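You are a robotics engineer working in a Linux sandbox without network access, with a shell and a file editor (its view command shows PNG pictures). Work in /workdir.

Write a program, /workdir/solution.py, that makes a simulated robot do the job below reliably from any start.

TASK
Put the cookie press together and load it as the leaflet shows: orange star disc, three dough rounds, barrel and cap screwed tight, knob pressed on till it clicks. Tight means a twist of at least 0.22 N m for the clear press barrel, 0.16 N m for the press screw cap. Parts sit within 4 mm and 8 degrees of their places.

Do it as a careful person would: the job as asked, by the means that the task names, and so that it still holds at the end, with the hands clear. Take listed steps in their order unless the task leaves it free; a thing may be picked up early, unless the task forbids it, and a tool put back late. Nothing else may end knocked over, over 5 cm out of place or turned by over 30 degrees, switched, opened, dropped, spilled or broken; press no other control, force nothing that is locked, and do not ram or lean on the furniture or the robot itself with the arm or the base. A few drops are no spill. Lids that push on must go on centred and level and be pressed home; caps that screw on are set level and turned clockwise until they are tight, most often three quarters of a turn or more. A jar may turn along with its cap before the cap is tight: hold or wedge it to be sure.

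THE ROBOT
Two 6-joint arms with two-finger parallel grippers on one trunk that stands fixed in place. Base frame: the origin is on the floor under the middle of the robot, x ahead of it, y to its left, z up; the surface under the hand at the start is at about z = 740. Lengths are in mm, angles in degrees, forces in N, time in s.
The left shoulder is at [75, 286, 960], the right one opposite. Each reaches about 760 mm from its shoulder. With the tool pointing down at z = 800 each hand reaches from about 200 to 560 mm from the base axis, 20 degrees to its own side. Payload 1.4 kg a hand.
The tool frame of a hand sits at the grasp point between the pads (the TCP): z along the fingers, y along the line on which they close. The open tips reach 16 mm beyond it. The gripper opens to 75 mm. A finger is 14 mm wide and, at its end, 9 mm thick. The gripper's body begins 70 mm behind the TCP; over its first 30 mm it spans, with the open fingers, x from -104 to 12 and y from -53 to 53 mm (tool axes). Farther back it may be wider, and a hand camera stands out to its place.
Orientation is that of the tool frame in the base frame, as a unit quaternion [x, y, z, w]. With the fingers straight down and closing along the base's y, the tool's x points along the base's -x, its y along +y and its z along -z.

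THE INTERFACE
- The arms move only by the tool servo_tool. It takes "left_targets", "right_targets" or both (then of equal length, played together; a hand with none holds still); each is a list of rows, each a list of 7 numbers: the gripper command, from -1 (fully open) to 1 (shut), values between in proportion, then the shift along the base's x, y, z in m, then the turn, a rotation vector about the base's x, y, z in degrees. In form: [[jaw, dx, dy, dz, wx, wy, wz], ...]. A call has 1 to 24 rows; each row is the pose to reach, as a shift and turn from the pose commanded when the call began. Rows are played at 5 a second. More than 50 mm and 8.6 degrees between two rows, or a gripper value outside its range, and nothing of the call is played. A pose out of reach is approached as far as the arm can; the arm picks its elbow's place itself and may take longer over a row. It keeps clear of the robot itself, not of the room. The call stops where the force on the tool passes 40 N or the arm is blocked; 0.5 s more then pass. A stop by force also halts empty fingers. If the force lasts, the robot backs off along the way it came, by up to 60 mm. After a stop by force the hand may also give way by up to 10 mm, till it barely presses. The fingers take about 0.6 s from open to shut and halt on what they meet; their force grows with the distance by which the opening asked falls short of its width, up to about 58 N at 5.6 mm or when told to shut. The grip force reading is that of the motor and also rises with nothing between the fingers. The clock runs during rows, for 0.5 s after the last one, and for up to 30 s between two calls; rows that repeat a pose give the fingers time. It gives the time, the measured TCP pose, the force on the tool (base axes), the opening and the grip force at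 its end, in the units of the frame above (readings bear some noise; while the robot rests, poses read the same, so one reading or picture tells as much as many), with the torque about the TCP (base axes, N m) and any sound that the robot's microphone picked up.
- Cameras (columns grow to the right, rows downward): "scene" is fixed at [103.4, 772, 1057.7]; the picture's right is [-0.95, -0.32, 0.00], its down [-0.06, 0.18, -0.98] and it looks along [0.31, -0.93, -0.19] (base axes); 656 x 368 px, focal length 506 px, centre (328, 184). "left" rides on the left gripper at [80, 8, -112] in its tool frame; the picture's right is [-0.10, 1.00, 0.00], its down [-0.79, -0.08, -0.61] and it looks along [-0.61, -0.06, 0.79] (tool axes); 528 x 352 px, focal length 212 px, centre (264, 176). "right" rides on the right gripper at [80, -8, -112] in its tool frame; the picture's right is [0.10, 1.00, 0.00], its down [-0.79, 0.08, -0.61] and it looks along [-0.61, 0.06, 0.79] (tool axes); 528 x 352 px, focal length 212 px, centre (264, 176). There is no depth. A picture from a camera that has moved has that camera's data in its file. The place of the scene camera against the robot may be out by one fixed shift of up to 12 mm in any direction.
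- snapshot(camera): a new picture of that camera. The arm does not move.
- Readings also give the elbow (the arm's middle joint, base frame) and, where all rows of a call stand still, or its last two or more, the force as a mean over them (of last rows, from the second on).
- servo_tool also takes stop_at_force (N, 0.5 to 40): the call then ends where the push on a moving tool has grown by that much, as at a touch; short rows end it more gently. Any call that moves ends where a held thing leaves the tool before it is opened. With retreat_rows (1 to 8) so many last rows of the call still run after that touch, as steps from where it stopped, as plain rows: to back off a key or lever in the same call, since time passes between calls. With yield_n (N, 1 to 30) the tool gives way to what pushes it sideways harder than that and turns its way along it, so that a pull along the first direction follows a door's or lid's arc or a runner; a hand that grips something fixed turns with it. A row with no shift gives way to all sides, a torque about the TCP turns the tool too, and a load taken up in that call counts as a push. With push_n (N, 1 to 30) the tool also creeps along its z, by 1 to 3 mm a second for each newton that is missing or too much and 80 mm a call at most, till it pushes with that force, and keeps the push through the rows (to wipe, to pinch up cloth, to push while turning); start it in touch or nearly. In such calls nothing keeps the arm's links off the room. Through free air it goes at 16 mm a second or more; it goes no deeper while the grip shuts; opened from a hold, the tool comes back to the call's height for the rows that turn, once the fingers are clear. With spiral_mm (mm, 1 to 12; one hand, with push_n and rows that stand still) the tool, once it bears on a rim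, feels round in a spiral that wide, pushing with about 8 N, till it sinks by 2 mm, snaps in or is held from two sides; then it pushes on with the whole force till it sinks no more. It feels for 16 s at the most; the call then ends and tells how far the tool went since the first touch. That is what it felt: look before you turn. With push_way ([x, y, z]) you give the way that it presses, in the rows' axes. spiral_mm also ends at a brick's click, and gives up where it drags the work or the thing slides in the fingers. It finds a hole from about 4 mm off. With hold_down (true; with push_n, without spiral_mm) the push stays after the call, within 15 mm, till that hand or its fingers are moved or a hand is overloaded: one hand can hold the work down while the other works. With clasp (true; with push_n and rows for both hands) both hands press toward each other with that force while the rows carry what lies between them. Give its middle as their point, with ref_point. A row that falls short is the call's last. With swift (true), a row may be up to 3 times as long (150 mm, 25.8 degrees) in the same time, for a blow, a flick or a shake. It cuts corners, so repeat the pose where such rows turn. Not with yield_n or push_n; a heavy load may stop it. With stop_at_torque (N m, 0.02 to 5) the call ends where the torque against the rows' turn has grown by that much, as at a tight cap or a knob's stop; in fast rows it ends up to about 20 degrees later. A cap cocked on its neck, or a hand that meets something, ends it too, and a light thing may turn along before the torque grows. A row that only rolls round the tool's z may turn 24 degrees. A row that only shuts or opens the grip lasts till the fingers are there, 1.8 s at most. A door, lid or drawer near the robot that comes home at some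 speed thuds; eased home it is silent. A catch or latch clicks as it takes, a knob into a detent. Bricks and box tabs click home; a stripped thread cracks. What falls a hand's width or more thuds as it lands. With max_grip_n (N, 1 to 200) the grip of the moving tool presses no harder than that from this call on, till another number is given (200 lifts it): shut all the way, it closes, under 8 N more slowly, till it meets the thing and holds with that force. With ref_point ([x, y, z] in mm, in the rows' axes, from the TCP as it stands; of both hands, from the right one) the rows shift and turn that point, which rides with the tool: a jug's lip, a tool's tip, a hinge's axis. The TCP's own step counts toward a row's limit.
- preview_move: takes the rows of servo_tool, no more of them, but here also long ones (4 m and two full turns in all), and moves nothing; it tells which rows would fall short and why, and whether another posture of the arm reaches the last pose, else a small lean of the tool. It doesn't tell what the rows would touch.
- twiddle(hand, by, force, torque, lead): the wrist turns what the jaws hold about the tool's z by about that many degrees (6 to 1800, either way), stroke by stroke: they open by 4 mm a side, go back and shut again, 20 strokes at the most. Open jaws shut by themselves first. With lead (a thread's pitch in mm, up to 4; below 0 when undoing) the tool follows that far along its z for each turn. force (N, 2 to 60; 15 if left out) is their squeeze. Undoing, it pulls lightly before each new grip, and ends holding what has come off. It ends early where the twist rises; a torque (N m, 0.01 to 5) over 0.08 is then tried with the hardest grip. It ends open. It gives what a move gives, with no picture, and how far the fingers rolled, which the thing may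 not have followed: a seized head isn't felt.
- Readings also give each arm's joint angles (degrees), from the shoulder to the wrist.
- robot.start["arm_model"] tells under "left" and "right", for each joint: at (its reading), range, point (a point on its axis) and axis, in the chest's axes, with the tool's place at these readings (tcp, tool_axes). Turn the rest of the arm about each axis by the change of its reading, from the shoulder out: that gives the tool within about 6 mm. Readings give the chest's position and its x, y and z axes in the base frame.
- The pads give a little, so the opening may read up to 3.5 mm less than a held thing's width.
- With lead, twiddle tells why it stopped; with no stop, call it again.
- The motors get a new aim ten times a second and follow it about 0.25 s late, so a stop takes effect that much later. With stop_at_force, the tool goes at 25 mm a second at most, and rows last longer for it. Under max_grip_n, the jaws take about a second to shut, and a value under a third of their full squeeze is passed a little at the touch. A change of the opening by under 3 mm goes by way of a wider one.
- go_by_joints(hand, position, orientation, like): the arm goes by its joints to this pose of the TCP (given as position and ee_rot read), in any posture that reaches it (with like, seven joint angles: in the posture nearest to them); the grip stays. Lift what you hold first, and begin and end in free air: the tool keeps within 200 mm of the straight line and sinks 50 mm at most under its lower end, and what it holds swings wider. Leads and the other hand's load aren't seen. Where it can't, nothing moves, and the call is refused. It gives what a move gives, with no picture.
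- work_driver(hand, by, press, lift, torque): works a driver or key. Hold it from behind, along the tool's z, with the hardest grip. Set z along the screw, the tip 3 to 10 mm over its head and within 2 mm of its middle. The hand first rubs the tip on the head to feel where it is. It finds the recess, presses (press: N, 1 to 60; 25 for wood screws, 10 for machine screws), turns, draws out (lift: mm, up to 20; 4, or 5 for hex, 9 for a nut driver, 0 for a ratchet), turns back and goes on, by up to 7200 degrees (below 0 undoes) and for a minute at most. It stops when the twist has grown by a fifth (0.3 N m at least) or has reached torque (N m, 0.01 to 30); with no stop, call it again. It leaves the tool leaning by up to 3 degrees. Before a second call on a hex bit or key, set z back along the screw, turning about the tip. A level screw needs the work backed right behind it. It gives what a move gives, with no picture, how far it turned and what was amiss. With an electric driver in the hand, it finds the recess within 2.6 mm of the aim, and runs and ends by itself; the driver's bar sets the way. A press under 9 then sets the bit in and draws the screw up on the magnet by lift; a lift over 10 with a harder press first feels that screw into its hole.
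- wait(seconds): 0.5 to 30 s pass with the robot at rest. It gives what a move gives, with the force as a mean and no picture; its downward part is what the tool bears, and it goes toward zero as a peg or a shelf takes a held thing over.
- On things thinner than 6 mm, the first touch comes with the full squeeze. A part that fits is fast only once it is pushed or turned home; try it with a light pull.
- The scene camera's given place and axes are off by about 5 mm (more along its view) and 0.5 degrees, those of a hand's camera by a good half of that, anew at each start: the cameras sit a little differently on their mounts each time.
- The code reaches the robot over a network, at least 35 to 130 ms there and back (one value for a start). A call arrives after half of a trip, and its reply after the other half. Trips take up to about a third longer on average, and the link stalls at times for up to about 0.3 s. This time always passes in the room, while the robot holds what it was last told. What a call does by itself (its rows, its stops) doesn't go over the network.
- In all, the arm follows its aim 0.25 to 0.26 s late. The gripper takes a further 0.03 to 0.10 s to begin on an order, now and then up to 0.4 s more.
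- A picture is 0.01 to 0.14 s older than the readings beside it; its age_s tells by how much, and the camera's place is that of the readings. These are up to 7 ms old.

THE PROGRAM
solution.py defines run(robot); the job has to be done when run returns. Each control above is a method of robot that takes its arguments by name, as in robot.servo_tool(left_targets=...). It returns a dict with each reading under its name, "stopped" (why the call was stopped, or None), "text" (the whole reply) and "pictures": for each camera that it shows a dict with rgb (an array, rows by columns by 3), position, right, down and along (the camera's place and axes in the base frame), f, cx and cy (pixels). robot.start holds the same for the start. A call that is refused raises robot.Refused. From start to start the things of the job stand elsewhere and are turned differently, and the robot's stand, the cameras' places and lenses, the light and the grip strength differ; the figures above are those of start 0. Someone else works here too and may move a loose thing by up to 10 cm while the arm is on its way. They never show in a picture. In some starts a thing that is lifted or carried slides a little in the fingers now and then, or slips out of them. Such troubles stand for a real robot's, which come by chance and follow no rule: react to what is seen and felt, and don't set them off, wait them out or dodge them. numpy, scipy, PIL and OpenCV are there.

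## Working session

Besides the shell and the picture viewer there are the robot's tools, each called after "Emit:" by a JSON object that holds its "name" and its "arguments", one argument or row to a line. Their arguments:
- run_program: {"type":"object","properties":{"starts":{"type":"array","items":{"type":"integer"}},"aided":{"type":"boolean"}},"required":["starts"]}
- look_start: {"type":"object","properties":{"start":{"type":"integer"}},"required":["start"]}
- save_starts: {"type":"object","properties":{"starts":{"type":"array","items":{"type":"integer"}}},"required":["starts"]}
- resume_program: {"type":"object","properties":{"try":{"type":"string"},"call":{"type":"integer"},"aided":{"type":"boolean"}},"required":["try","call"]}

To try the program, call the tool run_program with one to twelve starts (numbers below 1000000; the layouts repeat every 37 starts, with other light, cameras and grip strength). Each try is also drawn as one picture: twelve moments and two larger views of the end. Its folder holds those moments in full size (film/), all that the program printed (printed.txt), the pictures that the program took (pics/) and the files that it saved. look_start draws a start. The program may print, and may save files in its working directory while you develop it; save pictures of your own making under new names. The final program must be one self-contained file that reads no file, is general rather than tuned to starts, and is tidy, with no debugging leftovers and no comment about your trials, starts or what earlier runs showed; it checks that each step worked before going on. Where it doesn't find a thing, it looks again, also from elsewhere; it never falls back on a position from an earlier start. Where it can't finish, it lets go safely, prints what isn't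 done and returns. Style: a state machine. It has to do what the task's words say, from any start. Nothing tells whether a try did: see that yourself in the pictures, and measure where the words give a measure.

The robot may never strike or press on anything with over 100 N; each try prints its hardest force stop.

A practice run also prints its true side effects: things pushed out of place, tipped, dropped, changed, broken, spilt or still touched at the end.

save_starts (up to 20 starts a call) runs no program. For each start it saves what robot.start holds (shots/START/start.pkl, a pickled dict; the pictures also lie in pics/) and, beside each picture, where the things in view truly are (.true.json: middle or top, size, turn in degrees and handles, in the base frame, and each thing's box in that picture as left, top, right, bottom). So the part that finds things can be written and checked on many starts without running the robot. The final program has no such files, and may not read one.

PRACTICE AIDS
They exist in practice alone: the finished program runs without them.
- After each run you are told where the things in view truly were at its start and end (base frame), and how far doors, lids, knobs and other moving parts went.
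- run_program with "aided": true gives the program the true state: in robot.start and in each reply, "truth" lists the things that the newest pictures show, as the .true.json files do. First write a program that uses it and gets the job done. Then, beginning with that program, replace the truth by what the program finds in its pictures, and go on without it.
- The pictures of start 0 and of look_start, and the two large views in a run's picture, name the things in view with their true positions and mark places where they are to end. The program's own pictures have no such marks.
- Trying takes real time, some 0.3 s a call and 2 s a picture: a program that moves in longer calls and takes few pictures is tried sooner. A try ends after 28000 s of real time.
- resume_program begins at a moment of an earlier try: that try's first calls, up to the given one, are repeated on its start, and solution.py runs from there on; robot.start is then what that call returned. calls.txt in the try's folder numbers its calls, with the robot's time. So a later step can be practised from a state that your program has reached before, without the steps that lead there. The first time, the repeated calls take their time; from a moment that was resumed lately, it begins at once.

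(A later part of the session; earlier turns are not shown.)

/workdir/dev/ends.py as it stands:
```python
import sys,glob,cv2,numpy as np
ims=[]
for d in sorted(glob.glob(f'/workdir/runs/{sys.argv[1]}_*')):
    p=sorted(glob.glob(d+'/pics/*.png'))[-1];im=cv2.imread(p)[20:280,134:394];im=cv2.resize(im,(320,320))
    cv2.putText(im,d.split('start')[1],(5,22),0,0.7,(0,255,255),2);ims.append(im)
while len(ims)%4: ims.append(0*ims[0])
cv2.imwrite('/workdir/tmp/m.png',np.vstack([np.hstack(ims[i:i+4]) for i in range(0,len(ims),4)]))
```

View /workdir/tmp/m.png

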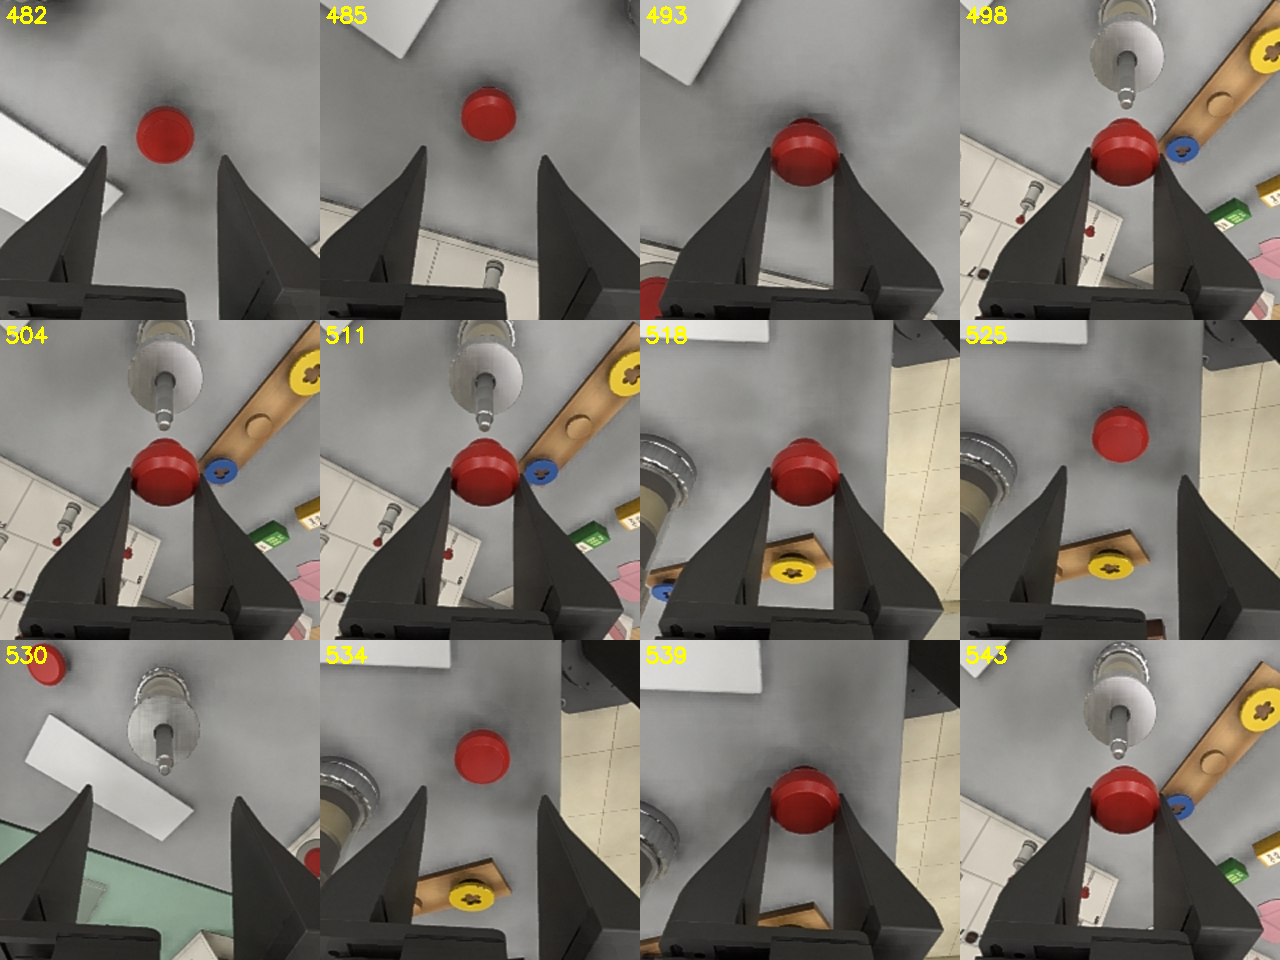

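Emit:
{"name": "run_program", "arguments": {
  "starts": [224,225,226,227,228,229,230,231,232,233,234,235]
}}

```text
start 224: the program ran to its end; ended at 924 s after 538 calls; force stops 0; side effects: none; picture: runs/070_start224/film.png
truly, at the start (base frame, mm): press foot ring middle [522.0, 28.0, 752.0], turned -71.0 degrees; orange star disc middle [558.0, 171.0, 760.0], turned -90.0 degrees; cocoa dough round middle [410.0, -169.0, 752.0], turned -38.0 degrees; vanilla dough round middle [499.0, -175.0, 752.0], turned -98.0 degrees; cocoa dough round middle [435.0, 88.0, 752.0], turned 126.0 degrees; press plunger middle [744.0, 221.0, 785.0], turned 84.0 degrees; clear press barrel middle [676.0, 58.0, 787.0], turned 87.0 degrees; press screw cap middle [745.0, -153.0, 748.0], turned 110.0 degrees; red press knob middle [490.0, 244.0, 754.0], turned -20.0 degrees; small white board middle [563.0, -86.0, 743.0], turned -90.0 degrees; brown carton middle [488.0, 414.0, 754.0], turned -86.0 degrees; pink cookie mailer right front ear middle [471.0, 597.0, 741.0], turned to -0.0 degrees (shut 90.0, open 0.0); yellow flower disc middle [478.0, 170.0, 760.0], turned -90.0 degrees; pink cookie mailer right inner wall middle [550.0, 523.0, 741.0], turned to -0.0 degrees (shut 90.0, open 0.0); clear square lid middle [533.0, -372.0, 760.0], turned -90.0 degrees; pink cookie mailer right wall top middle [550.0, 554.0, 741.0], turned to -0.0 degrees (shut 90.0, open 0.0)
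truly, at the end (base frame, mm): press foot ring middle [447.0, 313.0, 752.0], turned -25.0 degrees; cocoa dough round middle [446.0, 313.0, 813.0], turned -7.0 degrees; vanilla dough round middle [446.0, 314.0, 789.0], turned -46.0 degrees; cocoa dough round middle [447.0, 312.0, 765.0], turned 155.0 degrees; press plunger middle [446.0, 313.0, 870.0], turned 75.0 degrees; clear press barrel middle [447.0, 313.0, 800.0], turned -90.0 degrees; press screw cap middle [447.0, 313.0, 845.0], turned -14.0 degrees; red press knob middle [446.0, 313.0, 919.0], turned 79.0 degrees; brown carton middle [488.0, 414.0, 754.0], turned -86.0 degrees; clear square lid middle [533.0, -372.0, 760.0], turned -90.0 degrees; yellow flower disc middle [478.0, 170.0, 760.0], turned -90.0 degrees; pink cookie mailer right front ear middle [471.0, 597.0, 741.0], turned to -0.0 degrees (shut 90.0, open 0.0); pink cookie mailer right inner wall middle [550.0, 523.0, 741.0], turned to -0.0 degrees (shut 90.0, open 0.0); clear gift box middle [533.0, -572.0, 758.0], turned -90.0 degrees; pink cookie mailer right wall top middle [550.0, 554.0, 741.0], turned to -0.0 degrees (shut 90.0, open 0.0); yellow carton middle [598.0, 414.0, 754.0], turned -95.0 degrees
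truly, parts that move: pink cookie mailer right front ear turns from 90 (shut) to 0 (open) degrees: -0 at the start, -0 to -0 on the way, -0 at the end; pink cookie mailer right inner wall turns from 90 (shut) to 0 (open) degrees: -0 at the start, -0 to -0 on the way, -0 at the end; pink cookie mailer right wall top turns from 90 (shut) to 0 (open) degrees: -0 at the start, -0 to -0 on the way, -0 at the end; pink cookie mailer front wall turns from 90 (shut) to 0 (open) degrees: 0 at the start, 0 to 0 on the way, 0 at the end; pink cookie mailer right outer wall turns from 90 (shut) to 0 (open) degrees: -0 at the start, -0 to -0 on the way, -0 at the end
place_ring: the left hand lost its load

start 225: the program ran to its end; ended at 765 s after 446 calls; force stops 0; side effects: none; picture: runs/070_start225/film.png
truly, at the start (base frame, mm): press foot ring middle [365.0, -30.0, 752.0], turned -159.0 degrees; orange star disc middle [504.0, 82.0, 760.0], turned -101.0 degrees; cocoa dough round middle [377.0, -202.0, 758.0], turned -125.0 degrees; vanilla dough round middle [690.0, -89.0, 752.0], turned -173.0 degrees; cocoa dough round middle [473.0, -230.0, 758.0], turned 51.0 degrees; press plunger middle [446.0, -62.0, 785.0], turned 80.0 degrees; clear press barrel middle [624.0, -262.0, 787.0], turned 159.0 degrees; press screw cap middle [603.0, -53.0, 748.0], turned -98.0 degrees; red press knob middle [693.0, 60.0, 754.0], turned 53.0 degrees; yellow flower disc middle [425.0, 97.0, 760.0], turned -101.0 degrees; small white board middle [456.0, -191.0, 743.0], turned -109.0 degrees; wooden disc rest middle [504.0, 82.0, 749.0], turned -101.0 degrees; clear square lid middle [433.0, -472.0, 760.0], turned -90.0 degrees; brown carton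 middle [388.0, 314.0, 754.0], turned -86.0 degrees; blue clover disc middle [583.0, 68.0, 760.0], turned -101.0 degrees; yellow carton middle [498.0, 314.0, 754.0], turned -95.0 degrees
truly, at the end (base frame, mm): press foot ring middle [377.0, -38.0, 752.0], turned -172.0 degrees; cocoa dough round middle [378.0, -38.0, 765.0], turned -118.0 degrees; vanilla dough round middle [377.0, -36.0, 789.0], turned -158.0 degrees; cocoa dough round middle [378.0, -38.0, 813.0], turned 66.0 degrees; press plunger middle [377.0, -37.0, 870.0], turned 80.0 degrees; clear press barrel middle [377.0, -38.0, 800.0], turned -3.0 degrees; press screw cap middle [377.0, -38.0, 845.0], turned 87.0 degrees; red press knob middle [377.0, -37.0, 919.0], turned 37.0 degrees; brown carton middle [388.0, 314.0, 754.0], turned -86.0 degrees; pink cookie mailer right front ear middle [371.0, 497.0, 741.0], turned to -0.0 degrees (shut 90.0, open 0.0); clear square lid middle [433.0, -472.0, 760.0], turned -90.0 degrees; pink cookie mailer right inner wall middle [450.0, 423.0, 741.0], turned to -0.0 degrees (shut 90.0, open 0.0); pink cookie mailer right wall top middle [450.0, 454.0, 741.0], turned to -0.0 degrees (shut 90.0, open 0.0); pink cookie mailer right outer wall middle [450.0, 486.0, 741.0], turned to -0.0 degrees (shut 90.0, open 0.0); pink cookie mailer front wall middle [370.0, 609.0, 741.0], turned to 0.0 degrees (shut 90.0, open 0.0); yellow carton middle [498.0, 314.0, 754.0], turned -95.0 degrees
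truly, parts that move: pink cookie mailer right inner wall turns from 90 (shut) to 0 (open) degrees: -0 at the start, -0 to -0 on the way, -0 at the end; pink cookie mailer right wall top turns from 90 (shut) to 0 (open) degrees: -0 at the start, -0 to -0 on the way, -0 at the end; pink cookie mailer right front ear turns from 90 (shut) to 0 (open) degrees: -0 at the start, -0 to -0 on the way, -0 at the end; pink cookie mailer right outer wall turns from 90 (shut) to 0 (open) degrees: -0 at the start, -0 to -0 on the way, -0 at the end; pink cookie mailer front wall turns from 90 (shut) to 0 (open) degrees: 0 at the start, 0 to 0 on the way, 0 at the end

start 226: the program ran to its end; ended at 931 s after 562 calls; force stops 0; side effects: none; picture: runs/070_start226/film.png
truly, at the start (base frame, mm): press foot ring middle [505.0, -165.0, 752.0], turned 11.0 degrees; orange star disc middle [299.0, 96.0, 760.0], turned -86.0 degrees; cocoa dough round middle [461.0, -71.0, 752.0], turned -158.0 degrees; vanilla dough round middle [309.0, -210.0, 755.0], turned -151.0 degrees; cocoa dough round middle [214.0, -50.0, 752.0], turned -136.0 degrees; press plunger middle [361.0, -13.0, 785.0], turned 47.0 degrees; clear press barrel middle [363.0, 198.0, 787.0], turned -139.0 degrees; press screw cap middle [515.0, 47.0, 748.0], turned 12.0 degrees; red press knob middle [505.0, 168.0, 754.0], turned 9.0 degrees; blue clover disc middle [379.0, 101.0, 760.0], turned -86.0 degrees; wooden disc rest middle [299.0, 96.0, 749.0], turned -86.0 degrees; yellow flower disc middle [219.0, 90.0, 760.0], turned -86.0 degrees; small white board middle [306.0, -158.0, 743.0], turned -86.0 degrees; yellow carton middle [348.0, 364.0, 754.0], turned -95.0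 degrees; brown carton middle [238.0, 364.0, 754.0], turned -86.0 degrees; green carton middle [458.0, 364.0, 754.0], turned -87.0 degrees
truly, at the end (base frame, mm): press foot ring middle [471.0, -188.0, 752.0], turned 20.0 degrees; cocoa dough round middle [472.0, -188.0, 765.0], turned 175.0 degrees; vanilla dough round middle [473.0, -189.0, 789.0], turned -144.0 degrees; cocoa dough round middle [472.0, -190.0, 813.0], turned -163.0 degrees; press plunger middle [471.0, -189.0, 870.0], turned 11.0 degrees; clear press barrel middle [471.0, -188.0, 800.0], turned -31.0 degrees; press screw cap middle [471.0, -188.0, 845.0], turned 161.0 degrees; red press knob middle [471.0, -189.0, 919.0], turned 19.0 degrees; brown carton middle [238.0, 364.0, 754.0], turned -86.0 degrees; clear square lid middle [283.0, -422.0, 760.0], turned -90.0 degrees; yellow carton middle [348.0, 364.0, 754.0], turned -95.0 degrees; pink cookie mailer right inner wall middle [300.0, 473.0, 741.0], turned to -0.0 degrees (shut 90.0, open 0.0); red divider strip middle [416.0, -527.0, 760.0], turned -90.0 degrees; green carton middle [458.0, 364.0, 754.0], turned -87.0 degrees; clear gift box middle [283.0, -622.0, 758.0], turned -90.0 degrees; red divider strip middle [449.0, -527.0, 760.0], turned -90.0 degrees
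truly, parts that move: pink cookie mailer right inner wall turns from 90 (shut) to 0 (open) degrees: -0 at the start, -0 to -0 on the way, -0 at the end; pink cookie mailer right wall top turns from 90 (shut) to 0 (open) degrees: -0 at the start, -0 to -0 on the way, -0 at the end; pink cookie mailer right outer wall turns from 90 (shut) to 0 (open) degrees: -0 at the start, -0 to -0 on the way, -0 at the end; pink cookie mailer right front ear turns from 90 (shut) to 0 (open) degrees: -0 at the start, -0 to -0 on the way, -0 at the end; pink cookie mailer right back ear turns from 90 (shut) to 0 (open) degrees: 0 at the start, 0 to 0 on the way, 0 at the end
feel_disc: the disc doesn't lie flat
relocate: the right hand lost its load

start 227: the program ran to its end; ended at 808 s after 482 calls; force stops 0; side effects: none; picture: runs/070_start227/film.png
truly, at the start (base frame, mm): press foot ring middle [434.0, -35.0, 752.0], turned 62.0 degrees; orange star disc middle [393.0, 116.0, 760.0], turned -87.0 degrees; cocoa dough round middle [337.0, -139.0, 758.0], turned 107.0 degrees; vanilla dough round middle [385.0, -240.0, 752.0], turned -27.0 degrees; cocoa dough round middle [487.0, -149.0, 758.0], turned -106.0 degrees; press plunger middle [572.0, 40.0, 785.0], turned 178.0 degrees; clear press barrel middle [314.0, 22.0, 787.0], turned 17.0 degrees; press screw cap middle [611.0, -176.0, 748.0], turned -164.0 degrees; red press knob middle [499.0, 281.0, 754.0], turned -171.0 degrees; clear square lid middle [383.0, -422.0, 760.0], turned -90.0 degrees; yellow flower disc middle [313.0, 112.0, 760.0], turned -87.0 degrees; clear gift box middle [383.0, -622.0, 758.0], turned -90.0 degrees; wooden disc rest middle [393.0, 116.0, 749.0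], turned -87.0 degrees; red divider strip middle [516.0, -527.0, 760.0], turned -90.0 degrees; blue clover disc middle [473.0, 120.0, 760.0], turned -87.0 degrees; red divider strip middle [549.0, -527.0, 760.0], turned -90.0 degrees
truly, at the end (base frame, mm): press foot ring middle [383.0, -59.0, 752.0], turned 9.0 degrees; cocoa dough round middle [383.0, -59.0, 765.0], turned 153.0 degrees; vanilla dough round middle [384.0, -59.0, 789.0], turned -16.0 degrees; cocoa dough round middle [384.0, -58.0, 813.0], turned -16.0 degrees; press plunger middle [383.0, -58.0, 870.0], turned 145.0 degrees; clear press barrel middle [383.0, -59.0, 800.0], turned 165.0 degrees; press screw cap middle [383.0, -59.0, 845.0], turned 32.0 degrees; red press knob middle [383.0, -58.0, 919.0], turned 143.0 degrees; brown carton middle [338.0, 364.0, 754.0], turned -86.0 degrees; clear square lid middle [383.0, -422.0, 760.0], turned -90.0 degrees; yellow carton middle [448.0, 364.0, 754.0], turned -95.0 degrees; clear gift box middle [383.0, -622.0, 758.0], turned -90.0 degrees; yellow flower disc middle [313.0, 112.0, 760.0], turned -87.0 degrees; red divider strip middle [516.0, -527.0, 760.0], turned -90.0 degrees; wooden disc rest middle [393.0, 116.0, 749.0], turned -87.0 degrees; green carton middle [558.0, 364.0, 754.0], turned -87.0 degrees
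truly, parts that move: pink cookie mailer right inner wall turns from 90 (shut) to 0 (open) degrees: -0 at the start, -0 to -0 on the way, -0 at the end; pink cookie mailer right wall top turns from 90 (shut) to 0 (open) degrees: -0 at the start, -0 to -0 on the way, -0 at the end; pink cookie mailer right outer wall turns from 90 (shut) to 0 (open) degrees: -0 at the start, -0 to -0 on the way, -0 at the end; pink cookie mailer right front ear turns from 90 (shut) to 0 (open) degrees: -0 at the start, -0 to -0 on the way, -0 at the end

start 228: the program ran to its end; ended at 707 s after 421 calls; force stops 0; side effects: none; picture: runs/070_start228/film.png
truly, at the start (base frame, mm): press foot ring middle [416.0, -41.0, 752.0], turned 37.0 degrees; orange star disc middle [368.0, 114.0, 760.0], turned -90.0 degrees; cocoa dough round middle [293.0, -53.0, 752.0], turned 28.0 degrees; vanilla dough round middle [432.0, -221.0, 752.0], turned 165.0 degrees; cocoa dough round middle [339.0, 219.0, 752.0], turned 18.0 degrees; press plunger middle [499.0, 13.0, 785.0], turned -91.0 degrees; clear press barrel middle [534.0, -218.0, 787.0], turned -16.0 degrees; press screw cap middle [548.0, -107.0, 748.0], turned 85.0 degrees; red press knob middle [594.0, 198.0, 754.0], turned -65.0 degrees; yellow flower disc middle [288.0, 114.0, 760.0], turned -90.0 degrees; small white board middle [363.0, -136.0, 743.0], turned -90.0 degrees; wooden disc rest middle [368.0, 114.0, 749.0], turned -90.0 degrees; blue clover disc middle [448.0, 114.0, 760.0], turned -90.0 degrees; brown carton middle [288.0, 364.0, 754.0], turned -86.0 degrees; yellow carton middle [398.0, 364.0, 754.0], turned -95.0 degrees; clear square lid middle [333.0, -422.0, 760.0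], turned -90.0 degrees
truly, at the end (base frame, mm): press foot ring middle [332.0, 19.0, 752.0], turned -7.0 degrees; cocoa dough round middle [332.0, 18.0, 813.0], turned 26.0 degrees; vanilla dough round middle [331.0, 18.0, 789.0], turned -162.0 degrees; cocoa dough round middle [332.0, 18.0, 765.0], turned -20.0 degrees; press plunger middle [332.0, 19.0, 870.0], turned -110.0 degrees; clear press barrel middle [332.0, 19.0, 800.0], turned -85.0 degrees; press screw cap middle [332.0, 19.0, 845.0], turned -72.0 degrees; red press knob middle [332.0, 19.0, 919.0], turned -99.0 degrees; brown carton middle [288.0, 364.0, 754.0], turned -86.0 degrees; clear square lid middle [333.0, -422.0, 760.0], turned -90.0 degrees; pink cookie mailer right inner wall middle [350.0, 473.0, 741.0], turned to -0.0 degrees (shut 90.0, open 0.0); yellow carton middle [398.0, 364.0, 754.0], turned -95.0 degrees; pink cookie mailer right front ear middle [271.0, 547.0, 741.0], turned to -0.0 degrees (shut 90.0, open 0.0); pink cookie mailer right wall top middle [350.0, 504.0, 741.0], turned to -0.0 degrees (shut 90.0, open 0.0); pink cookie mailer right outer wall middle [350.0, 536.0, 741.0], turned to -0.0 degrees (shut 90.0, open 0.0); clear gift box middle [333.0, -622.0, 758.0], turned -90.0 degrees
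truly, parts that move: pink cookie mailer right inner wall turns from 90 (shut) to 0 (open) degrees: -0 at the start, -0 to -0 on the way, -0 at the end; pink cookie mailer right front ear turns from 90 (shut) to 0 (open) degrees: -0 at the start, -0 to -0 on the way, -0 at the end; pink cookie mailer right wall top turns from 90 (shut) to 0 (open) degrees: -0 at the start, -0 to -0 on the way, -0 at the end; pink cookie mailer right outer wall turns from 90 (shut) to 0 (open) degrees: -0 at the start, -0 to -0 on the way, -0 at the end

start 229: the program ran to its end; ended at 802 s after 477 calls; force stops 0; side effects: none; picture: runs/070_start229/film.png
truly, at the start (base frame, mm): press foot ring middle [542.0, -117.0, 752.0], turned -72.0 degrees; orange star disc middle [328.0, 76.0, 760.0], turned -58.0 degrees; cocoa dough round middle [272.0, -275.0, 756.0], turned 100.0 degrees; vanilla dough round middle [298.0, -196.0, 758.0], turned 29.0 degrees; cocoa dough round middle [363.0, -78.0, 752.0], turned -25.0 degrees; press plunger middle [508.0, 5.0, 785.0], turned 10.0 degrees; clear press barrel middle [503.0, 82.0, 787.0], turned -177.0 degrees; press screw cap middle [488.0, -241.0, 748.0], turned -7.0 degrees; red press knob middle [241.0, -114.0, 754.0], turned 34.0 degrees; yellow flower disc middle [261.0, 33.0, 760.0], turned -58.0 degrees; small white board middle [292.0, -220.0, 743.0], turned -78.0 degrees; wooden disc rest middle [328.0, 76.0, 749.0], turned -58.0 degrees; blue clover disc middle [396.0, 119.0, 760.0], turned -58.0 degrees; clear square lid middle [283.0, -472.0, 760.0], turned -90.0 degrees; brown carton middle [238.0, 314.0, 754.0], turned -86.0 degrees; yellow carton middle [348.0, 314.0, 754.0],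 turned -95.0 degrees
truly, at the end (base frame, mm): press foot ring middle [371.0, 207.0, 752.0], turned -44.0 degrees; cocoa dough round middle [372.0, 206.0, 813.0], turned -179.0 degrees; vanilla dough round middle [370.0, 208.0, 789.0], turned 75.0 degrees; cocoa dough round middle [372.0, 208.0, 765.0], turned 87.0 degrees; press plunger middle [371.0, 207.0, 870.0], turned 20.0 degrees; clear press barrel middle [371.0, 207.0, 800.0], turned -3.0 degrees; press screw cap middle [371.0, 207.0, 845.0], turned -82.0 degrees; red press knob middle [371.0, 207.0, 919.0], turned 83.0 degrees; brown carton middle [238.0, 314.0, 754.0], turned -86.0 degrees; pink cookie mailer right inner wall middle [300.0, 423.0, 741.0], turned to -0.0 degrees (shut 90.0, open 0.0); clear square lid middle [283.0, -472.0, 760.0], turned -90.0 degrees; pink cookie mailer right front ear middle [221.0, 497.0, 741.0], turned to -0.0 degrees (shut 90.0, open 0.0); pink cookie mailer right outer wall middle [300.0, 486.0, 741.0], turned to -0.0 degrees (shut 90.0, open 0.0); yellow carton middle [348.0, 314.0, 754.0], turned -95.0 degrees; small white board middle [292.0, -220.0, 743.0], turned -78.0 degrees; pink cookie mailer right back ear middle [379.0, 497.0, 741.0], turned to 0.0 degrees (shut 90.0, open 0.0)
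truly, parts that move: pink cookie mailer right inner wall turns from 90 (shut) to 0 (open) degrees: -0 at the start, -0 to -0 on the way, -0 at the end; pink cookie mailer right wall top turns from 90 (shut) to 0 (open) degrees: -0 at the start, -0 to -0 on the way, -0 at the end; pink cookie mailer right front ear turns from 90 (shut) to 0 (open) degrees: -0 at the start, -0 to -0 on the way, -0 at the end; pink cookie mailer right outer wall turns from 90 (shut) to 0 (open) degrees: -0 at the start, -0 to -0 on the way, -0 at the end; pink cookie mailer right back ear turns from 90 (shut) to 0 (open) degrees: 0 at the start, 0 to 0 on the way, 0 at the end

start 230: the program ran to its end; ended at 745 s after 422 calls; force stops 0; side effects: none; picture: runs/070_start230/film.png
truly, at the start (base frame, mm): press foot ring middle [373.0, 22.0, 752.0], turned -59.0 degrees; orange star disc middle [368.0, 164.0, 760.0], turned -90.0 degrees; cocoa dough round middle [348.0, -170.0, 752.0], turned -156.0 degrees; vanilla dough round middle [532.0, 210.0, 752.0], turned 35.0 degrees; cocoa dough round middle [241.0, -112.0, 756.0], turned -117.0 degrees; press plunger middle [562.0, -65.0, 785.0], turned -94.0 degrees; clear press barrel middle [523.0, -151.0, 787.0], turned 97.0 degrees; press screw cap middle [253.0, 22.0, 748.0], turned 48.0 degrees; red press knob middle [459.0, 32.0, 754.0], turned 176.0 degrees; yellow flower disc middle [288.0, 164.0, 760.0], turned -90.0 degrees; wooden disc rest middle [368.0, 164.0, 749.0], turned -90.0 degrees; blue clover disc middle [448.0, 164.0, 760.0], turned -90.0 degrees; clear square lid middle [333.0, -372.0, 760.0], turned -90.0 degrees; small white board middle [363.0, -86.0, 743.0], turned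 -90.0 degrees; red divider strip middle [466.0, -477.0, 760.0], turned -90.0 degrees; red divider strip middle [499.0, -477.0, 760.0], turned -90.0 degrees
truly, at the end (base frame, mm): press foot ring middle [366.0, 18.0, 752.0], turned -61.0 degrees; cocoa dough round middle [365.0, 16.0, 765.0], turned -178.0 degrees; vanilla dough round middle [365.0, 19.0, 789.0], turned 2.0 degrees; cocoa dough round middle [366.0, 19.0, 813.0], turned -92.0 degrees; press plunger middle [366.0, 18.0, 870.0], turned -74.0 degrees; clear press barrel middle [366.0, 18.0, 800.0], turned -66.0 degrees; press screw cap middle [366.0, 18.0, 845.0], turned -120.0 degrees; red press knob middle [366.0, 18.0, 919.0], turned 162.0 degrees; brown carton middle [288.0, 414.0, 754.0], turned -86.0 degrees; clear square lid middle [333.0, -372.0, 760.0], turned -90.0 degrees; yellow carton middle [398.0, 414.0, 754.0], turned -95.0 degrees; pink cookie mailer right inner wall middle [350.0, 523.0, 741.0], turned to -0.0 degrees (shut 90.0, open 0.0); clear gift box middle [333.0, -572.0, 758.0], turned -90.0 degrees; yellow flower disc middle [288.0, 164.0, 760.0], turned -90.0 degrees; pink cookie mailer right front ear middle [271.0, 597.0, 741.0], turned to -0.0 degrees (shut 90.0, open 0.0); pink cookie mailer right outer wall middle [350.0, 586.0, 741.0], turned to -0.0 degrees (shut 90.0, open 0.0)
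truly, parts that move: pink cookie mailer right inner wall turns from 90 (shut) to 0 (open) degrees: -0 at the start, -0 to -0 on the way, -0 at the end; pink cookie mailer right wall top turns from 90 (shut) to 0 (open) degrees: -0 at the start, -0 to -0 on the way, -0 at the end; pink cookie mailer right front ear turns from 90 (shut) to 0 (open) degrees: -0 at the start, -0 to -0 on the way, -0 at the end; pink cookie mailer right outer wall turns from 90 (shut) to 0 (open) degrees: -0 at the start, -0 to -0 on the way, -0 at the end
fetch: the fingers missed the knob

start 231: the program ran to its end; ended at 780 s after 438 calls; force stops 0; side effects: none; picture: runs/070_start231/film.png
truly, at the start (base frame, mm): press foot ring middle [624.0, -19.0, 752.0], turned -56.0 degrees; orange star disc middle [418.0, 14.0, 760.0], turned -90.0 degrees; cocoa dough round middle [500.0, -147.0, 752.0], turned 22.0 degrees; vanilla dough round middle [373.0, -183.0, 755.0], turned 167.0 degrees; cocoa dough round middle [532.0, -320.0, 752.0], turned -30.0 degrees; press plunger middle [553.0, 160.0, 785.0], turned -58.0 degrees; clear press barrel middle [394.0, -113.0, 787.0], turned 170.0 degrees; press screw cap middle [635.0, -179.0, 748.0], turned -76.0 degrees; red press knob middle [503.0, 85.0, 754.0], turned 91.0 degrees; pink cookie mailer right front ear middle [321.0, 447.0, 741.0], turned to -0.0 degrees (shut 90.0, open 0.0); small white board middle [413.0, -236.0, 743.0], turned -90.0 degrees; pink cookie mailer right outer wall middle [400.0, 436.0, 741.0], turned to -0.0 degrees (shut 90.0, open 0.0); pink cookie mailer right wall top middle [400.0, 404.0, 741.0], turned to -0.0 degrees (shut 90.0, open 0.0); pink cookie mailer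 right inner wall middle [400.0, 373.0, 741.0], turned to -0.0 degrees (shut 90.0, open 0.0); pink cookie mailer front wall middle [320.0, 559.0, 741.0], turned to 0.0 degrees (shut 90.0, open 0.0); brown carton middle [338.0, 264.0, 754.0], turned -86.0 degrees
truly, at the end (base frame, mm): press foot ring middle [340.0, 106.0, 752.0], turned -27.0 degrees; cocoa dough round middle [340.0, 107.0, 765.0], turned 50.0 degrees; vanilla dough round middle [340.0, 106.0, 789.0], turned -152.0 degrees; cocoa dough round middle [341.0, 105.0, 813.0], turned 15.0 degrees; press plunger middle [340.0, 107.0, 870.0], turned -85.0 degrees; clear press barrel middle [340.0, 106.0, 800.0], turned -106.0 degrees; press screw cap middle [340.0, 106.0, 845.0], turned 173.0 degrees; red press knob middle [340.0, 107.0, 919.0], turned 174.0 degrees; brown carton middle [338.0, 264.0, 754.0], turned -86.0 degrees; pink cookie mailer right inner wall middle [400.0, 373.0, 741.0], turned to -0.0 degrees (shut 90.0, open 0.0); pink cookie mailer right wall top middle [400.0, 404.0, 741.0], turned to -0.0 degrees (shut 90.0, open 0.0); pink cookie mailer right outer wall middle [400.0, 436.0, 741.0], turned to -0.0 degrees (shut 90.0, open 0.0); clear square lid middle [383.0, -522.0, 760.0], turned -90.0 degrees; yellow carton middle [448.0, 264.0, 754.0], turned -95.0 degrees; small white board middle [413.0, -236.0, 743.0], turned -90.0 degrees; pink cookie mailer middle [400.0, 559.0, 741.0], turned -90.0 degrees
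truly, parts that move: pink cookie mailer right front ear turns from 90 (shut) to 0 (open) degrees: -0 at the start, -0 to -0 on the way, -0 at the end; pink cookie mailer right outer wall turns from 90 (shut) to 0 (open) degrees: -0 at the start, -0 to -0 on the way, -0 at the end; pink cookie mailer right wall top turns from 90 (shut) to 0 (open) degrees: -0 at the start, -0 to -0 on the way, -0 at the end; pink cookie mailer right inner wall turns from 90 (shut) to 0 (open) degrees: -0 at the start, -0 to -0 on the way, -0 at the end; pink cookie mailer front wall turns from 90 (shut) to 0 (open) degrees: 0 at the start, 0 to 0 on the way, 0 at the end; pink cookie mailer right back ear turns from 90 (shut) to 0 (open) degrees: 0 at the start, 0 to 0 on the way, 0 at the end

start 232: the program ran to its end; ended at 778 s after 490 calls; force stops 0; side effects: none; picture: runs/070_start232/film.png
truly, at the start (base frame, mm): press foot ring middle [358.0, -42.0, 752.0], turned -1.0 degrees; orange star disc middle [486.0, 68.0, 760.0], turned -78.0 degrees; cocoa dough round middle [537.0, -259.0, 752.0], turned 151.0 degrees; vanilla dough round middle [507.0, -119.0, 756.0], turned 31.0 degrees; cocoa dough round middle [441.0, -95.0, 752.0], turned 13.0 degrees; press plunger middle [618.0, -54.0, 785.0], turned -88.0 degrees; clear press barrel middle [657.0, -117.0, 787.0], turned 1.0 degrees; press screw cap middle [624.0, -201.0, 748.0], turned 62.0 degrees; red press knob middle [547.0, -30.0, 754.0], turned -151.0 degrees; small white board middle [437.0, -167.0, 743.0], turned -89.0 degrees; pink cookie mailer right front ear middle [321.0, 497.0, 741.0], turned to -0.0 degrees (shut 90.0, open 0.0); brown carton middle [338.0, 314.0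, 754.0], turned -86.0 degrees; clear square lid middle [383.0, -472.0, 760.0], turned -90.0 degrees; pink cookie mailer right inner wall middle [400.0, 423.0, 741.0], turned to -0.0 degrees (shut 90.0, open 0.0); pink cookie mailer right wall top middle [400.0, 454.0, 741.0], turned to -0.0 degrees (shut 90.0, open 0.0); pink cookie mailer right outer wall middle [400.0, 486.0, 741.0], turned to -0.0 degrees (shut 90.0, open 0.0)
truly, at the end (base frame, mm): press foot ring middle [371.0, -52.0, 752.0], turned -9.0 degrees; orange star disc middle [371.0, -52.0, 750.0], turned -153.0 degrees; cocoa dough round middle [372.0, -52.0, 813.0], turned -103.0 degrees; vanilla dough round middle [370.0, -53.0, 789.0], turned 97.0 degrees; cocoa dough round middle [371.0, -51.0, 765.0], turned 17.0 degrees; press plunger middle [371.0, -52.0, 870.0], turned -107.0 degrees; clear press barrel middle [371.0, -52.0, 800.0], turned -174.0 degrees; press screw cap middle [371.0, -52.0, 845.0], turned -98.0 degrees; red press knob middle [371.0, -52.0, 919.0], turned -142.0 degrees; brown carton middle [338.0, 314.0, 754.0], turned -86.0 degrees; pink cookie mailer right front ear middle [321.0, 497.0, 741.0], turned to -0.0 degrees (shut 90.0, open 0.0); clear square lid middle [383.0, -472.0, 760.0], turned -90.0 degrees; pink cookie mailer right inner wall middle [400.0, 423.0, 741.0], turned to -0.0 degrees (shut 90.0, open 0.0); pink cookie mailer right outer wall middle [400.0, 486.0, 741.0], turned to -0.0 degrees (shut 90.0, open 0.0); yellow carton middle [448.0, 314.0, 754.0], turned -95.0 degrees; pink cookie mailer front wall middle [320.0, 609.0, 741.0], turned to 0.0 degrees (shut 90.0, open 0.0)
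truly, parts that move: pink cookie mailer right front ear turns from 90 (shut) to 0 (open) degrees: -0 at the start, -0 to -0 on the way, -0 at the end; pink cookie mailer right inner wall turns from 90 (shut) to 0 (open) degrees: -0 at the start, -0 to -0 on the way, -0 at the end; pink cookie mailer right wall top turns from 90 (shut) to 0 (open) degrees: -0 at the start, -0 to -0 on the way, -0 at the end; pink cookie mailer right outer wall turns from 90 (shut) to 0 (open) degrees: -0 at the start, -0 to -0 on the way, -0 at the end; pink cookie mailer front wall turns from 90 (shut) to 0 (open) degrees: 0 at the start, 0 to 0 on the way, 0 at the end

start 233: the program ran to its end; ended at 721 s after 449 calls; force stops 0; side effects: none; picture: runs/070_start233/film.png
truly, at the start (base frame, mm): press foot ring middle [357.0, -200.0, 752.0], turned 7.0 degrees; orange star disc middle [415.0, 55.0, 760.0], turned -90.0 degrees; cocoa dough round middle [271.0, -58.0, 755.0], turned -35.0 degrees; vanilla dough round middle [260.0, -175.0, 752.0], turned 175.0 degrees; cocoa dough round middle [607.0, 10.0, 752.0], turned 177.0 degrees; press plunger middle [257.0, 109.0, 785.0], turned -109.0 degrees; clear press barrel middle [470.0, 169.0, 787.0], turned -37.0 degrees; press screw cap middle [523.0, -177.0, 748.0], turned -172.0 degrees; red press knob middle [580.0, 89.0, 754.0], turned 138.0 degrees; pink cookie mailer right front ear middle [271.0, 497.0, 741.0], turned to -0.0 degrees (shut 90.0, open 0.0); small white board middle [398.0, -51.0, 743.0], turned -78.0 degrees; pink cookie mailer right wall top middle [350.0, 454.0, 741.0], turned to -0.0 degrees (shut 90.0, open 0.0); pink cookie mailer right inner wall middle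 [350.0, 423.0, 741.0], turned to -0.0 degrees (shut 90.0, open 0.0); pink cookie mailer right outer wall middle [350.0, 486.0, 741.0], turned to -0.0 degrees (shut 90.0, open 0.0); brown carton middle [288.0, 314.0, 754.0], turned -86.0 degrees; pink cookie mailer front wall middle [270.0, 609.0, 741.0], turned to 0.0 degrees (shut 90.0, open 0.0)
truly, at the end (base frame, mm): press foot ring middle [372.0, -196.0, 752.0], turned -4.0 degrees; cocoa dough round middle [370.0, -196.0, 765.0], turned -77.0 degrees; vanilla dough round middle [371.0, -196.0, 789.0], turned 128.0 degrees; cocoa dough round middle [372.0, -194.0, 813.0], turned 173.0 degrees; press plunger middle [372.0, -195.0, 870.0], turned 168.0 degrees; clear press barrel middle [372.0, -196.0, 800.0], turned 80.0 degrees; press screw cap middle [372.0, -196.0, 845.0], turned 77.0 degrees; red press knob middle [372.0, -195.0, 919.0], turned 138.0 degrees; brown carton middle [288.0, 314.0, 754.0], turned -86.0 degrees; clear square lid middle [333.0, -472.0, 760.0], turned -90.0 degrees; pink cookie mailer right front ear middle [271.0, 497.0, 741.0], turned to -0.0 degrees (shut 90.0, open 0.0); pink cookie mailer right inner wall middle [350.0, 423.0, 741.0], turned to -0.0 degrees (shut 90.0, open 0.0); pink cookie mailer right wall top middle [350.0, 454.0, 741.0], turned to -0.0 degrees (shut 90.0, open 0.0); pink cookie mailer right outer wall middle [350.0, 486.0, 741.0], turned to -0.0 degrees (shut 90.0, open 0.0); yellow carton middle [398.0, 314.0, 754.0], turned -95.0 degrees; pink cookie mailer front wall middle [270.0, 609.0, 741.0], turned to 0.0 degrees (shut 90.0, open 0.0)
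truly, parts that move: pink cookie mailer right front ear turns from 90 (shut) to 0 (open) degrees: -0 at the start, -0 to -0 on the way, -0 at the end; pink cookie mailer right wall top turns from 90 (shut) to 0 (open) degrees: -0 at the start, -0 to -0 on the way, -0 at the end; pink cookie mailer right inner wall turns from 90 (shut) to 0 (open) degrees: -0 at the start, -0 to -0 on the way, -0 at the end; pink cookie mailer right outer wall turns from 90 (shut) to 0 (open) degrees: -0 at the start, -0 to -0 on the way, -0 at the end; pink cookie mailer front wall turns from 90 (shut) to 0 (open) degrees: 0 at the start, 0 to 0 on the way, 0 at the end; pink cookie mailer right back ear turns from 90 (shut) to 0 (open) degrees: 0 at the start, 0 to 0 on the way, 0 at the end

start 234: the program ran to its end; ended at 804 s after 473 calls; force stops 0; side effects: none; picture: runs/070_start234/film.png
truly, at the start (base frame, mm): press foot ring middle [264.0, 87.0, 752.0], turned 2.0 degrees; orange star disc middle [384.0, 217.0, 760.0], turned -93.0 degrees; cocoa dough round middle [304.0, -41.0, 755.0], turned 79.0 degrees; vanilla dough round middle [606.0, 32.0, 752.0], turned -102.0 degrees; cocoa dough round middle [529.0, 50.0, 752.0], turned -112.0 degrees; press plunger middle [531.0, 330.0, 785.0], turned -77.0 degrees; clear press barrel middle [552.0, 186.0, 787.0], turned 65.0 degrees; press screw cap middle [434.0, 80.0, 748.0], turned 43.0 degrees; red press knob middle [409.0, 336.0, 754.0], turned -96.0 degrees; yellow flower disc middle [304.0, 221.0, 760.0], turned -93.0 degrees; small white board middle [430.0, -45.0, 743.0], turned -88.0 degrees; wooden disc rest middle [384.0, 217.0, 749.0], turned -93.0 degrees; blue clover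 disc middle [464.0, 214.0, 760.0], turned -93.0 degrees; brown carton middle [288.0, 464.0, 754.0], turned -86.0 degrees; yellow carton middle [398.0, 464.0, 754.0], turned -95.0 degrees; clear square lid middle [333.0, -322.0, 760.0], turned -90.0 degrees
truly, at the end (base frame, mm): press foot ring middle [356.0, 114.0, 752.0], turned 54.0 degrees; cocoa dough round middle [355.0, 114.0, 813.0], turned 104.0 degrees; vanilla dough round middle [357.0, 115.0, 789.0], turned -110.0 degrees; cocoa dough round middle [357.0, 114.0, 765.0], turned 136.0 degrees; press plunger middle [356.0, 115.0, 870.0], turned -144.0 degrees; clear press barrel middle [356.0, 114.0, 800.0], turned 125.0 degrees; press screw cap middle [356.0, 114.0, 845.0], turned -109.0 degrees; red press knob middle [356.0, 115.0, 919.0], turned -134.0 degrees; brown carton middle [288.0, 464.0, 754.0], turned -86.0 degrees; clear square lid middle [333.0, -322.0, 760.0], turned -90.0 degrees; yellow flower disc middle [304.0, 221.0, 760.0], turned -93.0 degrees; yellow carton middle [398.0, 464.0, 754.0], turned -95.0 degrees; clear gift box middle [333.0, -522.0, 758.0], turned -90.0 degrees; wooden disc rest middle [384.0, 217.0, 749.0], turned -93.0 degrees; red divider strip middle [466.0, -427.0, 760.0], turned -90.0 degrees; red divider strip middle [499.0, -427.0, 760.0], turned -90.0 degrees
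truly, parts that move: pink cookie mailer right inner wall turns from 90 (shut) to 0 (open) degrees: -0 at the start, -0 to -0 on the way, -0 at the end
place_ring: the right hand lost its load

start 235: the program ran to its end; ended at 868 s after 506 calls; force stops 0; side effects: none; picture: runs/070_start235/film.png
truly, at the start (base frame, mm): press foot ring middle [509.0, 322.0, 752.0], turned -71.0 degrees; orange star disc middle [467.0, 201.0, 760.0], turned -84.0 degrees; cocoa dough round middle [476.0, -114.0, 752.0], turned -10.0 degrees; vanilla dough round middle [431.0, -7.0, 758.0], turned -111.0 degrees; cocoa dough round middle [626.0, 171.0, 752.0], turned 68.0 degrees; press plunger middle [515.0, 114.0, 785.0], turned 119.0 degrees; clear press barrel middle [426.0, 94.0, 787.0], turned 40.0 degrees; press screw cap middle [686.0, -106.0, 748.0], turned 154.0 degrees; red press knob middle [689.0, 344.0, 754.0], turned -126.0 degrees; yellow flower disc middle [388.0, 192.0, 760.0], turned -84.0 degrees; clear square lid middle [433.0, -322.0, 760.0], turned -90.0 degrees; wooden disc rest middle [467.0, 201.0, 749.0], turned -84.0 degrees; brown carton middle [388.0, 464.0, 754.0], turned -86.0 degrees; clear gift box middle [433.0, -522.0, 758.0], turned -90.0 degrees; blue clover disc middle [547.0, 210.0, 760.0], turned -84.0 degrees; yellow carton middle [498.0, 464.0, 754.0], turned -95.0 degrees
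truly, at the end (base frame, mm): press foot ring middle [363.0, -90.0, 752.0], turned -93.0 degrees; cocoa dough round middle [363.0, -89.0, 765.0], turned -3.0 degrees; vanilla dough round middle [362.0, -89.0, 789.0], turned -114.0 degrees; cocoa dough round middle [363.0, -89.0, 813.0], turned 48.0 degrees; press plunger middle [362.0, -90.0, 870.0], turned 78.0 degrees; clear press barrel middle [363.0, -90.0, 800.0], turned 90.0 degrees; press screw cap middle [363.0, -90.0, 845.0], turned 42.0 degrees; red press knob middle [362.0, -90.0, 919.0], turned 168.0 degrees; brown carton middle [388.0, 464.0, 754.0], turned -86.0 degrees; clear square lid middle [433.0, -322.0, 760.0], turned -90.0 degrees; clear gift box middle [433.0, -522.0, 758.0], turned -90.0 degrees; yellow flower disc middle [388.0, 192.0, 760.0], turned -84.0 degrees; yellow carton middle [498.0, 464.0, 754.0], turned -95.0 degrees; pink cookie mailer right inner wall middle [450.0, 573.0, 741.0], turned to -0.0 degrees (shut 90.0, open 0.0); pink cookie mailer right front ear middle [371.0, 647.0, 741.0], turned to -0.0 degrees (shut 90.0, open 0.0); wooden disc rest middle [467.0, 201.0, 749.0], turned -84.0 degrees
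truly, parts that move: pink cookie mailer right inner wall turns from 90 (shut) to 0 (open) degrees: -0 at the start, -0 to -0 on the way, -0 at the end; pink cookie mailer right front ear turns from 90 (shut) to 0 (open) degrees: -0 at the start, -0 to -0 on the way, -0 at the end; pink cookie mailer right lid wing turns from 90 (shut) to 0 (open) degrees: 0 at the start, 0 to 0 on the way, 0 at the end
```

```bash
cd /workdir; python3 dev/ends.py 070; cmp solution.py runs/070_start224/solution.py && cmp solution.py runs/069_start212/solution.py && echo same; grep -n "#" solution.py | cut -c1-150; grep -n "^import\|^from" solution.py
```

```text
same
27:# ---------------------------------------------------------------- geometry
145:# ---------------------------------------------------------------- the parts
338:# ---------------------------------------------------------------- pictures
342:# Tool x, distance outward from the pad, and tool z, along a finger's edges as its camera sees them.
620:# ---------------------------------------------------------------- what stands where
845:# ---------------------------------------------------------------- moving the arms
847:# With the elbow's angle under this, the arm is nearly straight and the hand swings at each quick move.
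850:# The front edge (x, z) of the bench that carries the arms, and points in the hand that keep 26 mm off it.
1071:# ---------------------------------------------------------------- planning
1073:# Spheres that enclose a finger (x, z, radius) and the rest of the hand (x, y, z, radius), in tool axes.
1081:# How far the fingertips reach beyond the TCP.
1084:# How far back a hand stands to look at a thing before it takes it.
1087:# How far the wrist is wound either way for a stroke of screwing.
1419:# ---------------------------------------------------------------- the job
1441:# The pitches of the hand, and those at which its camera judges distances well.
1445:# Poses of the left hand (x, y, z, yaw, pitch); the right one's are mirrored.
1491:    # ------------------------------------------------------------ getting about and looking
1583:    # ------------------------------------------------------------ handling
1743:    # ------------------------------------------------------------ states
7:import contextlib
8:import copy
9:import itertools
10:import math
11:from collections import Counter
12:from typing import NamedTuple
14:import cv2
15:import numpy as np
16:from scipy.spatial.transform import Rotation
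```

View /workdir/tmp/m.png

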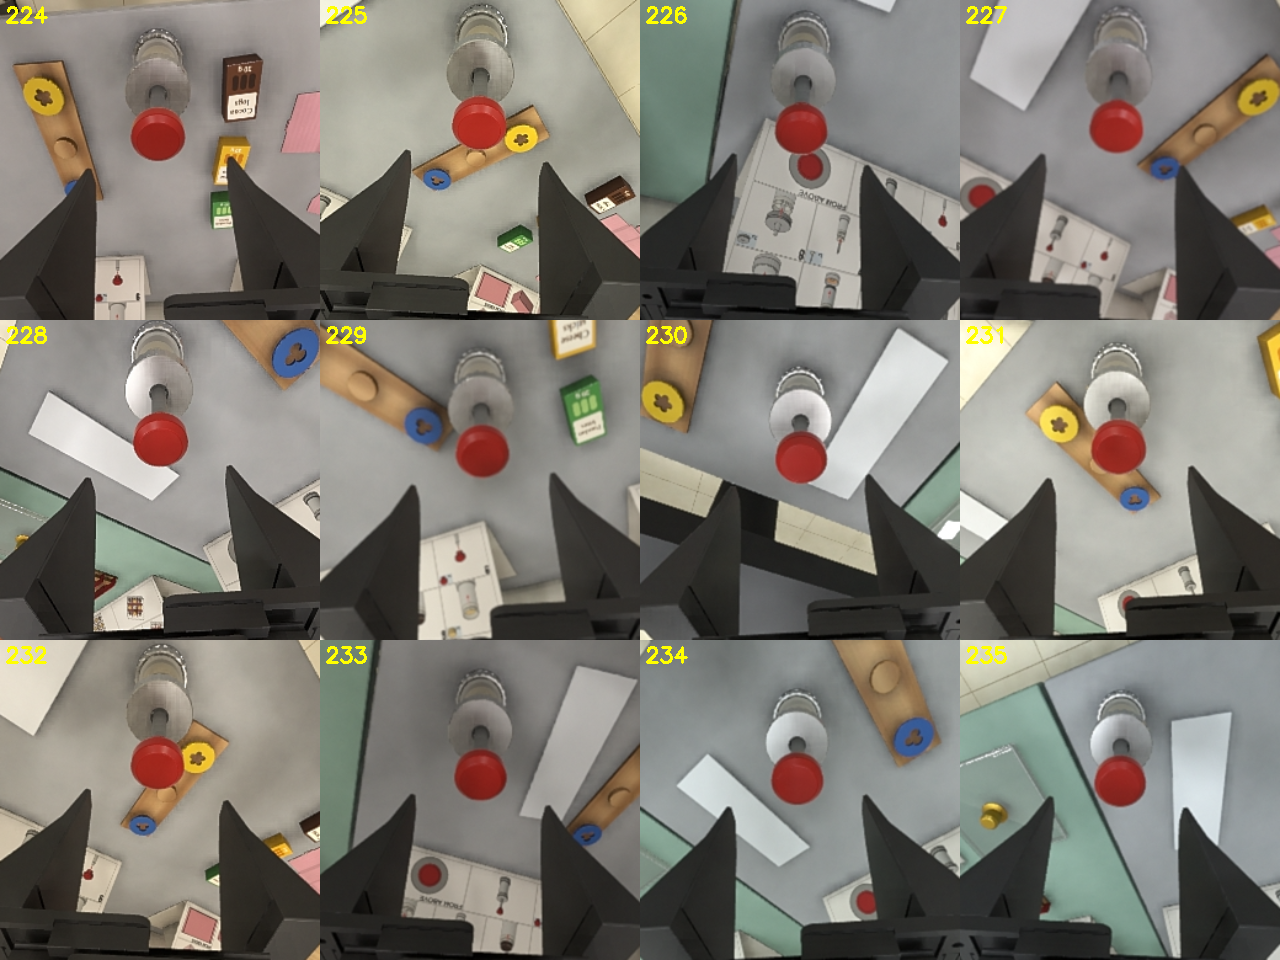

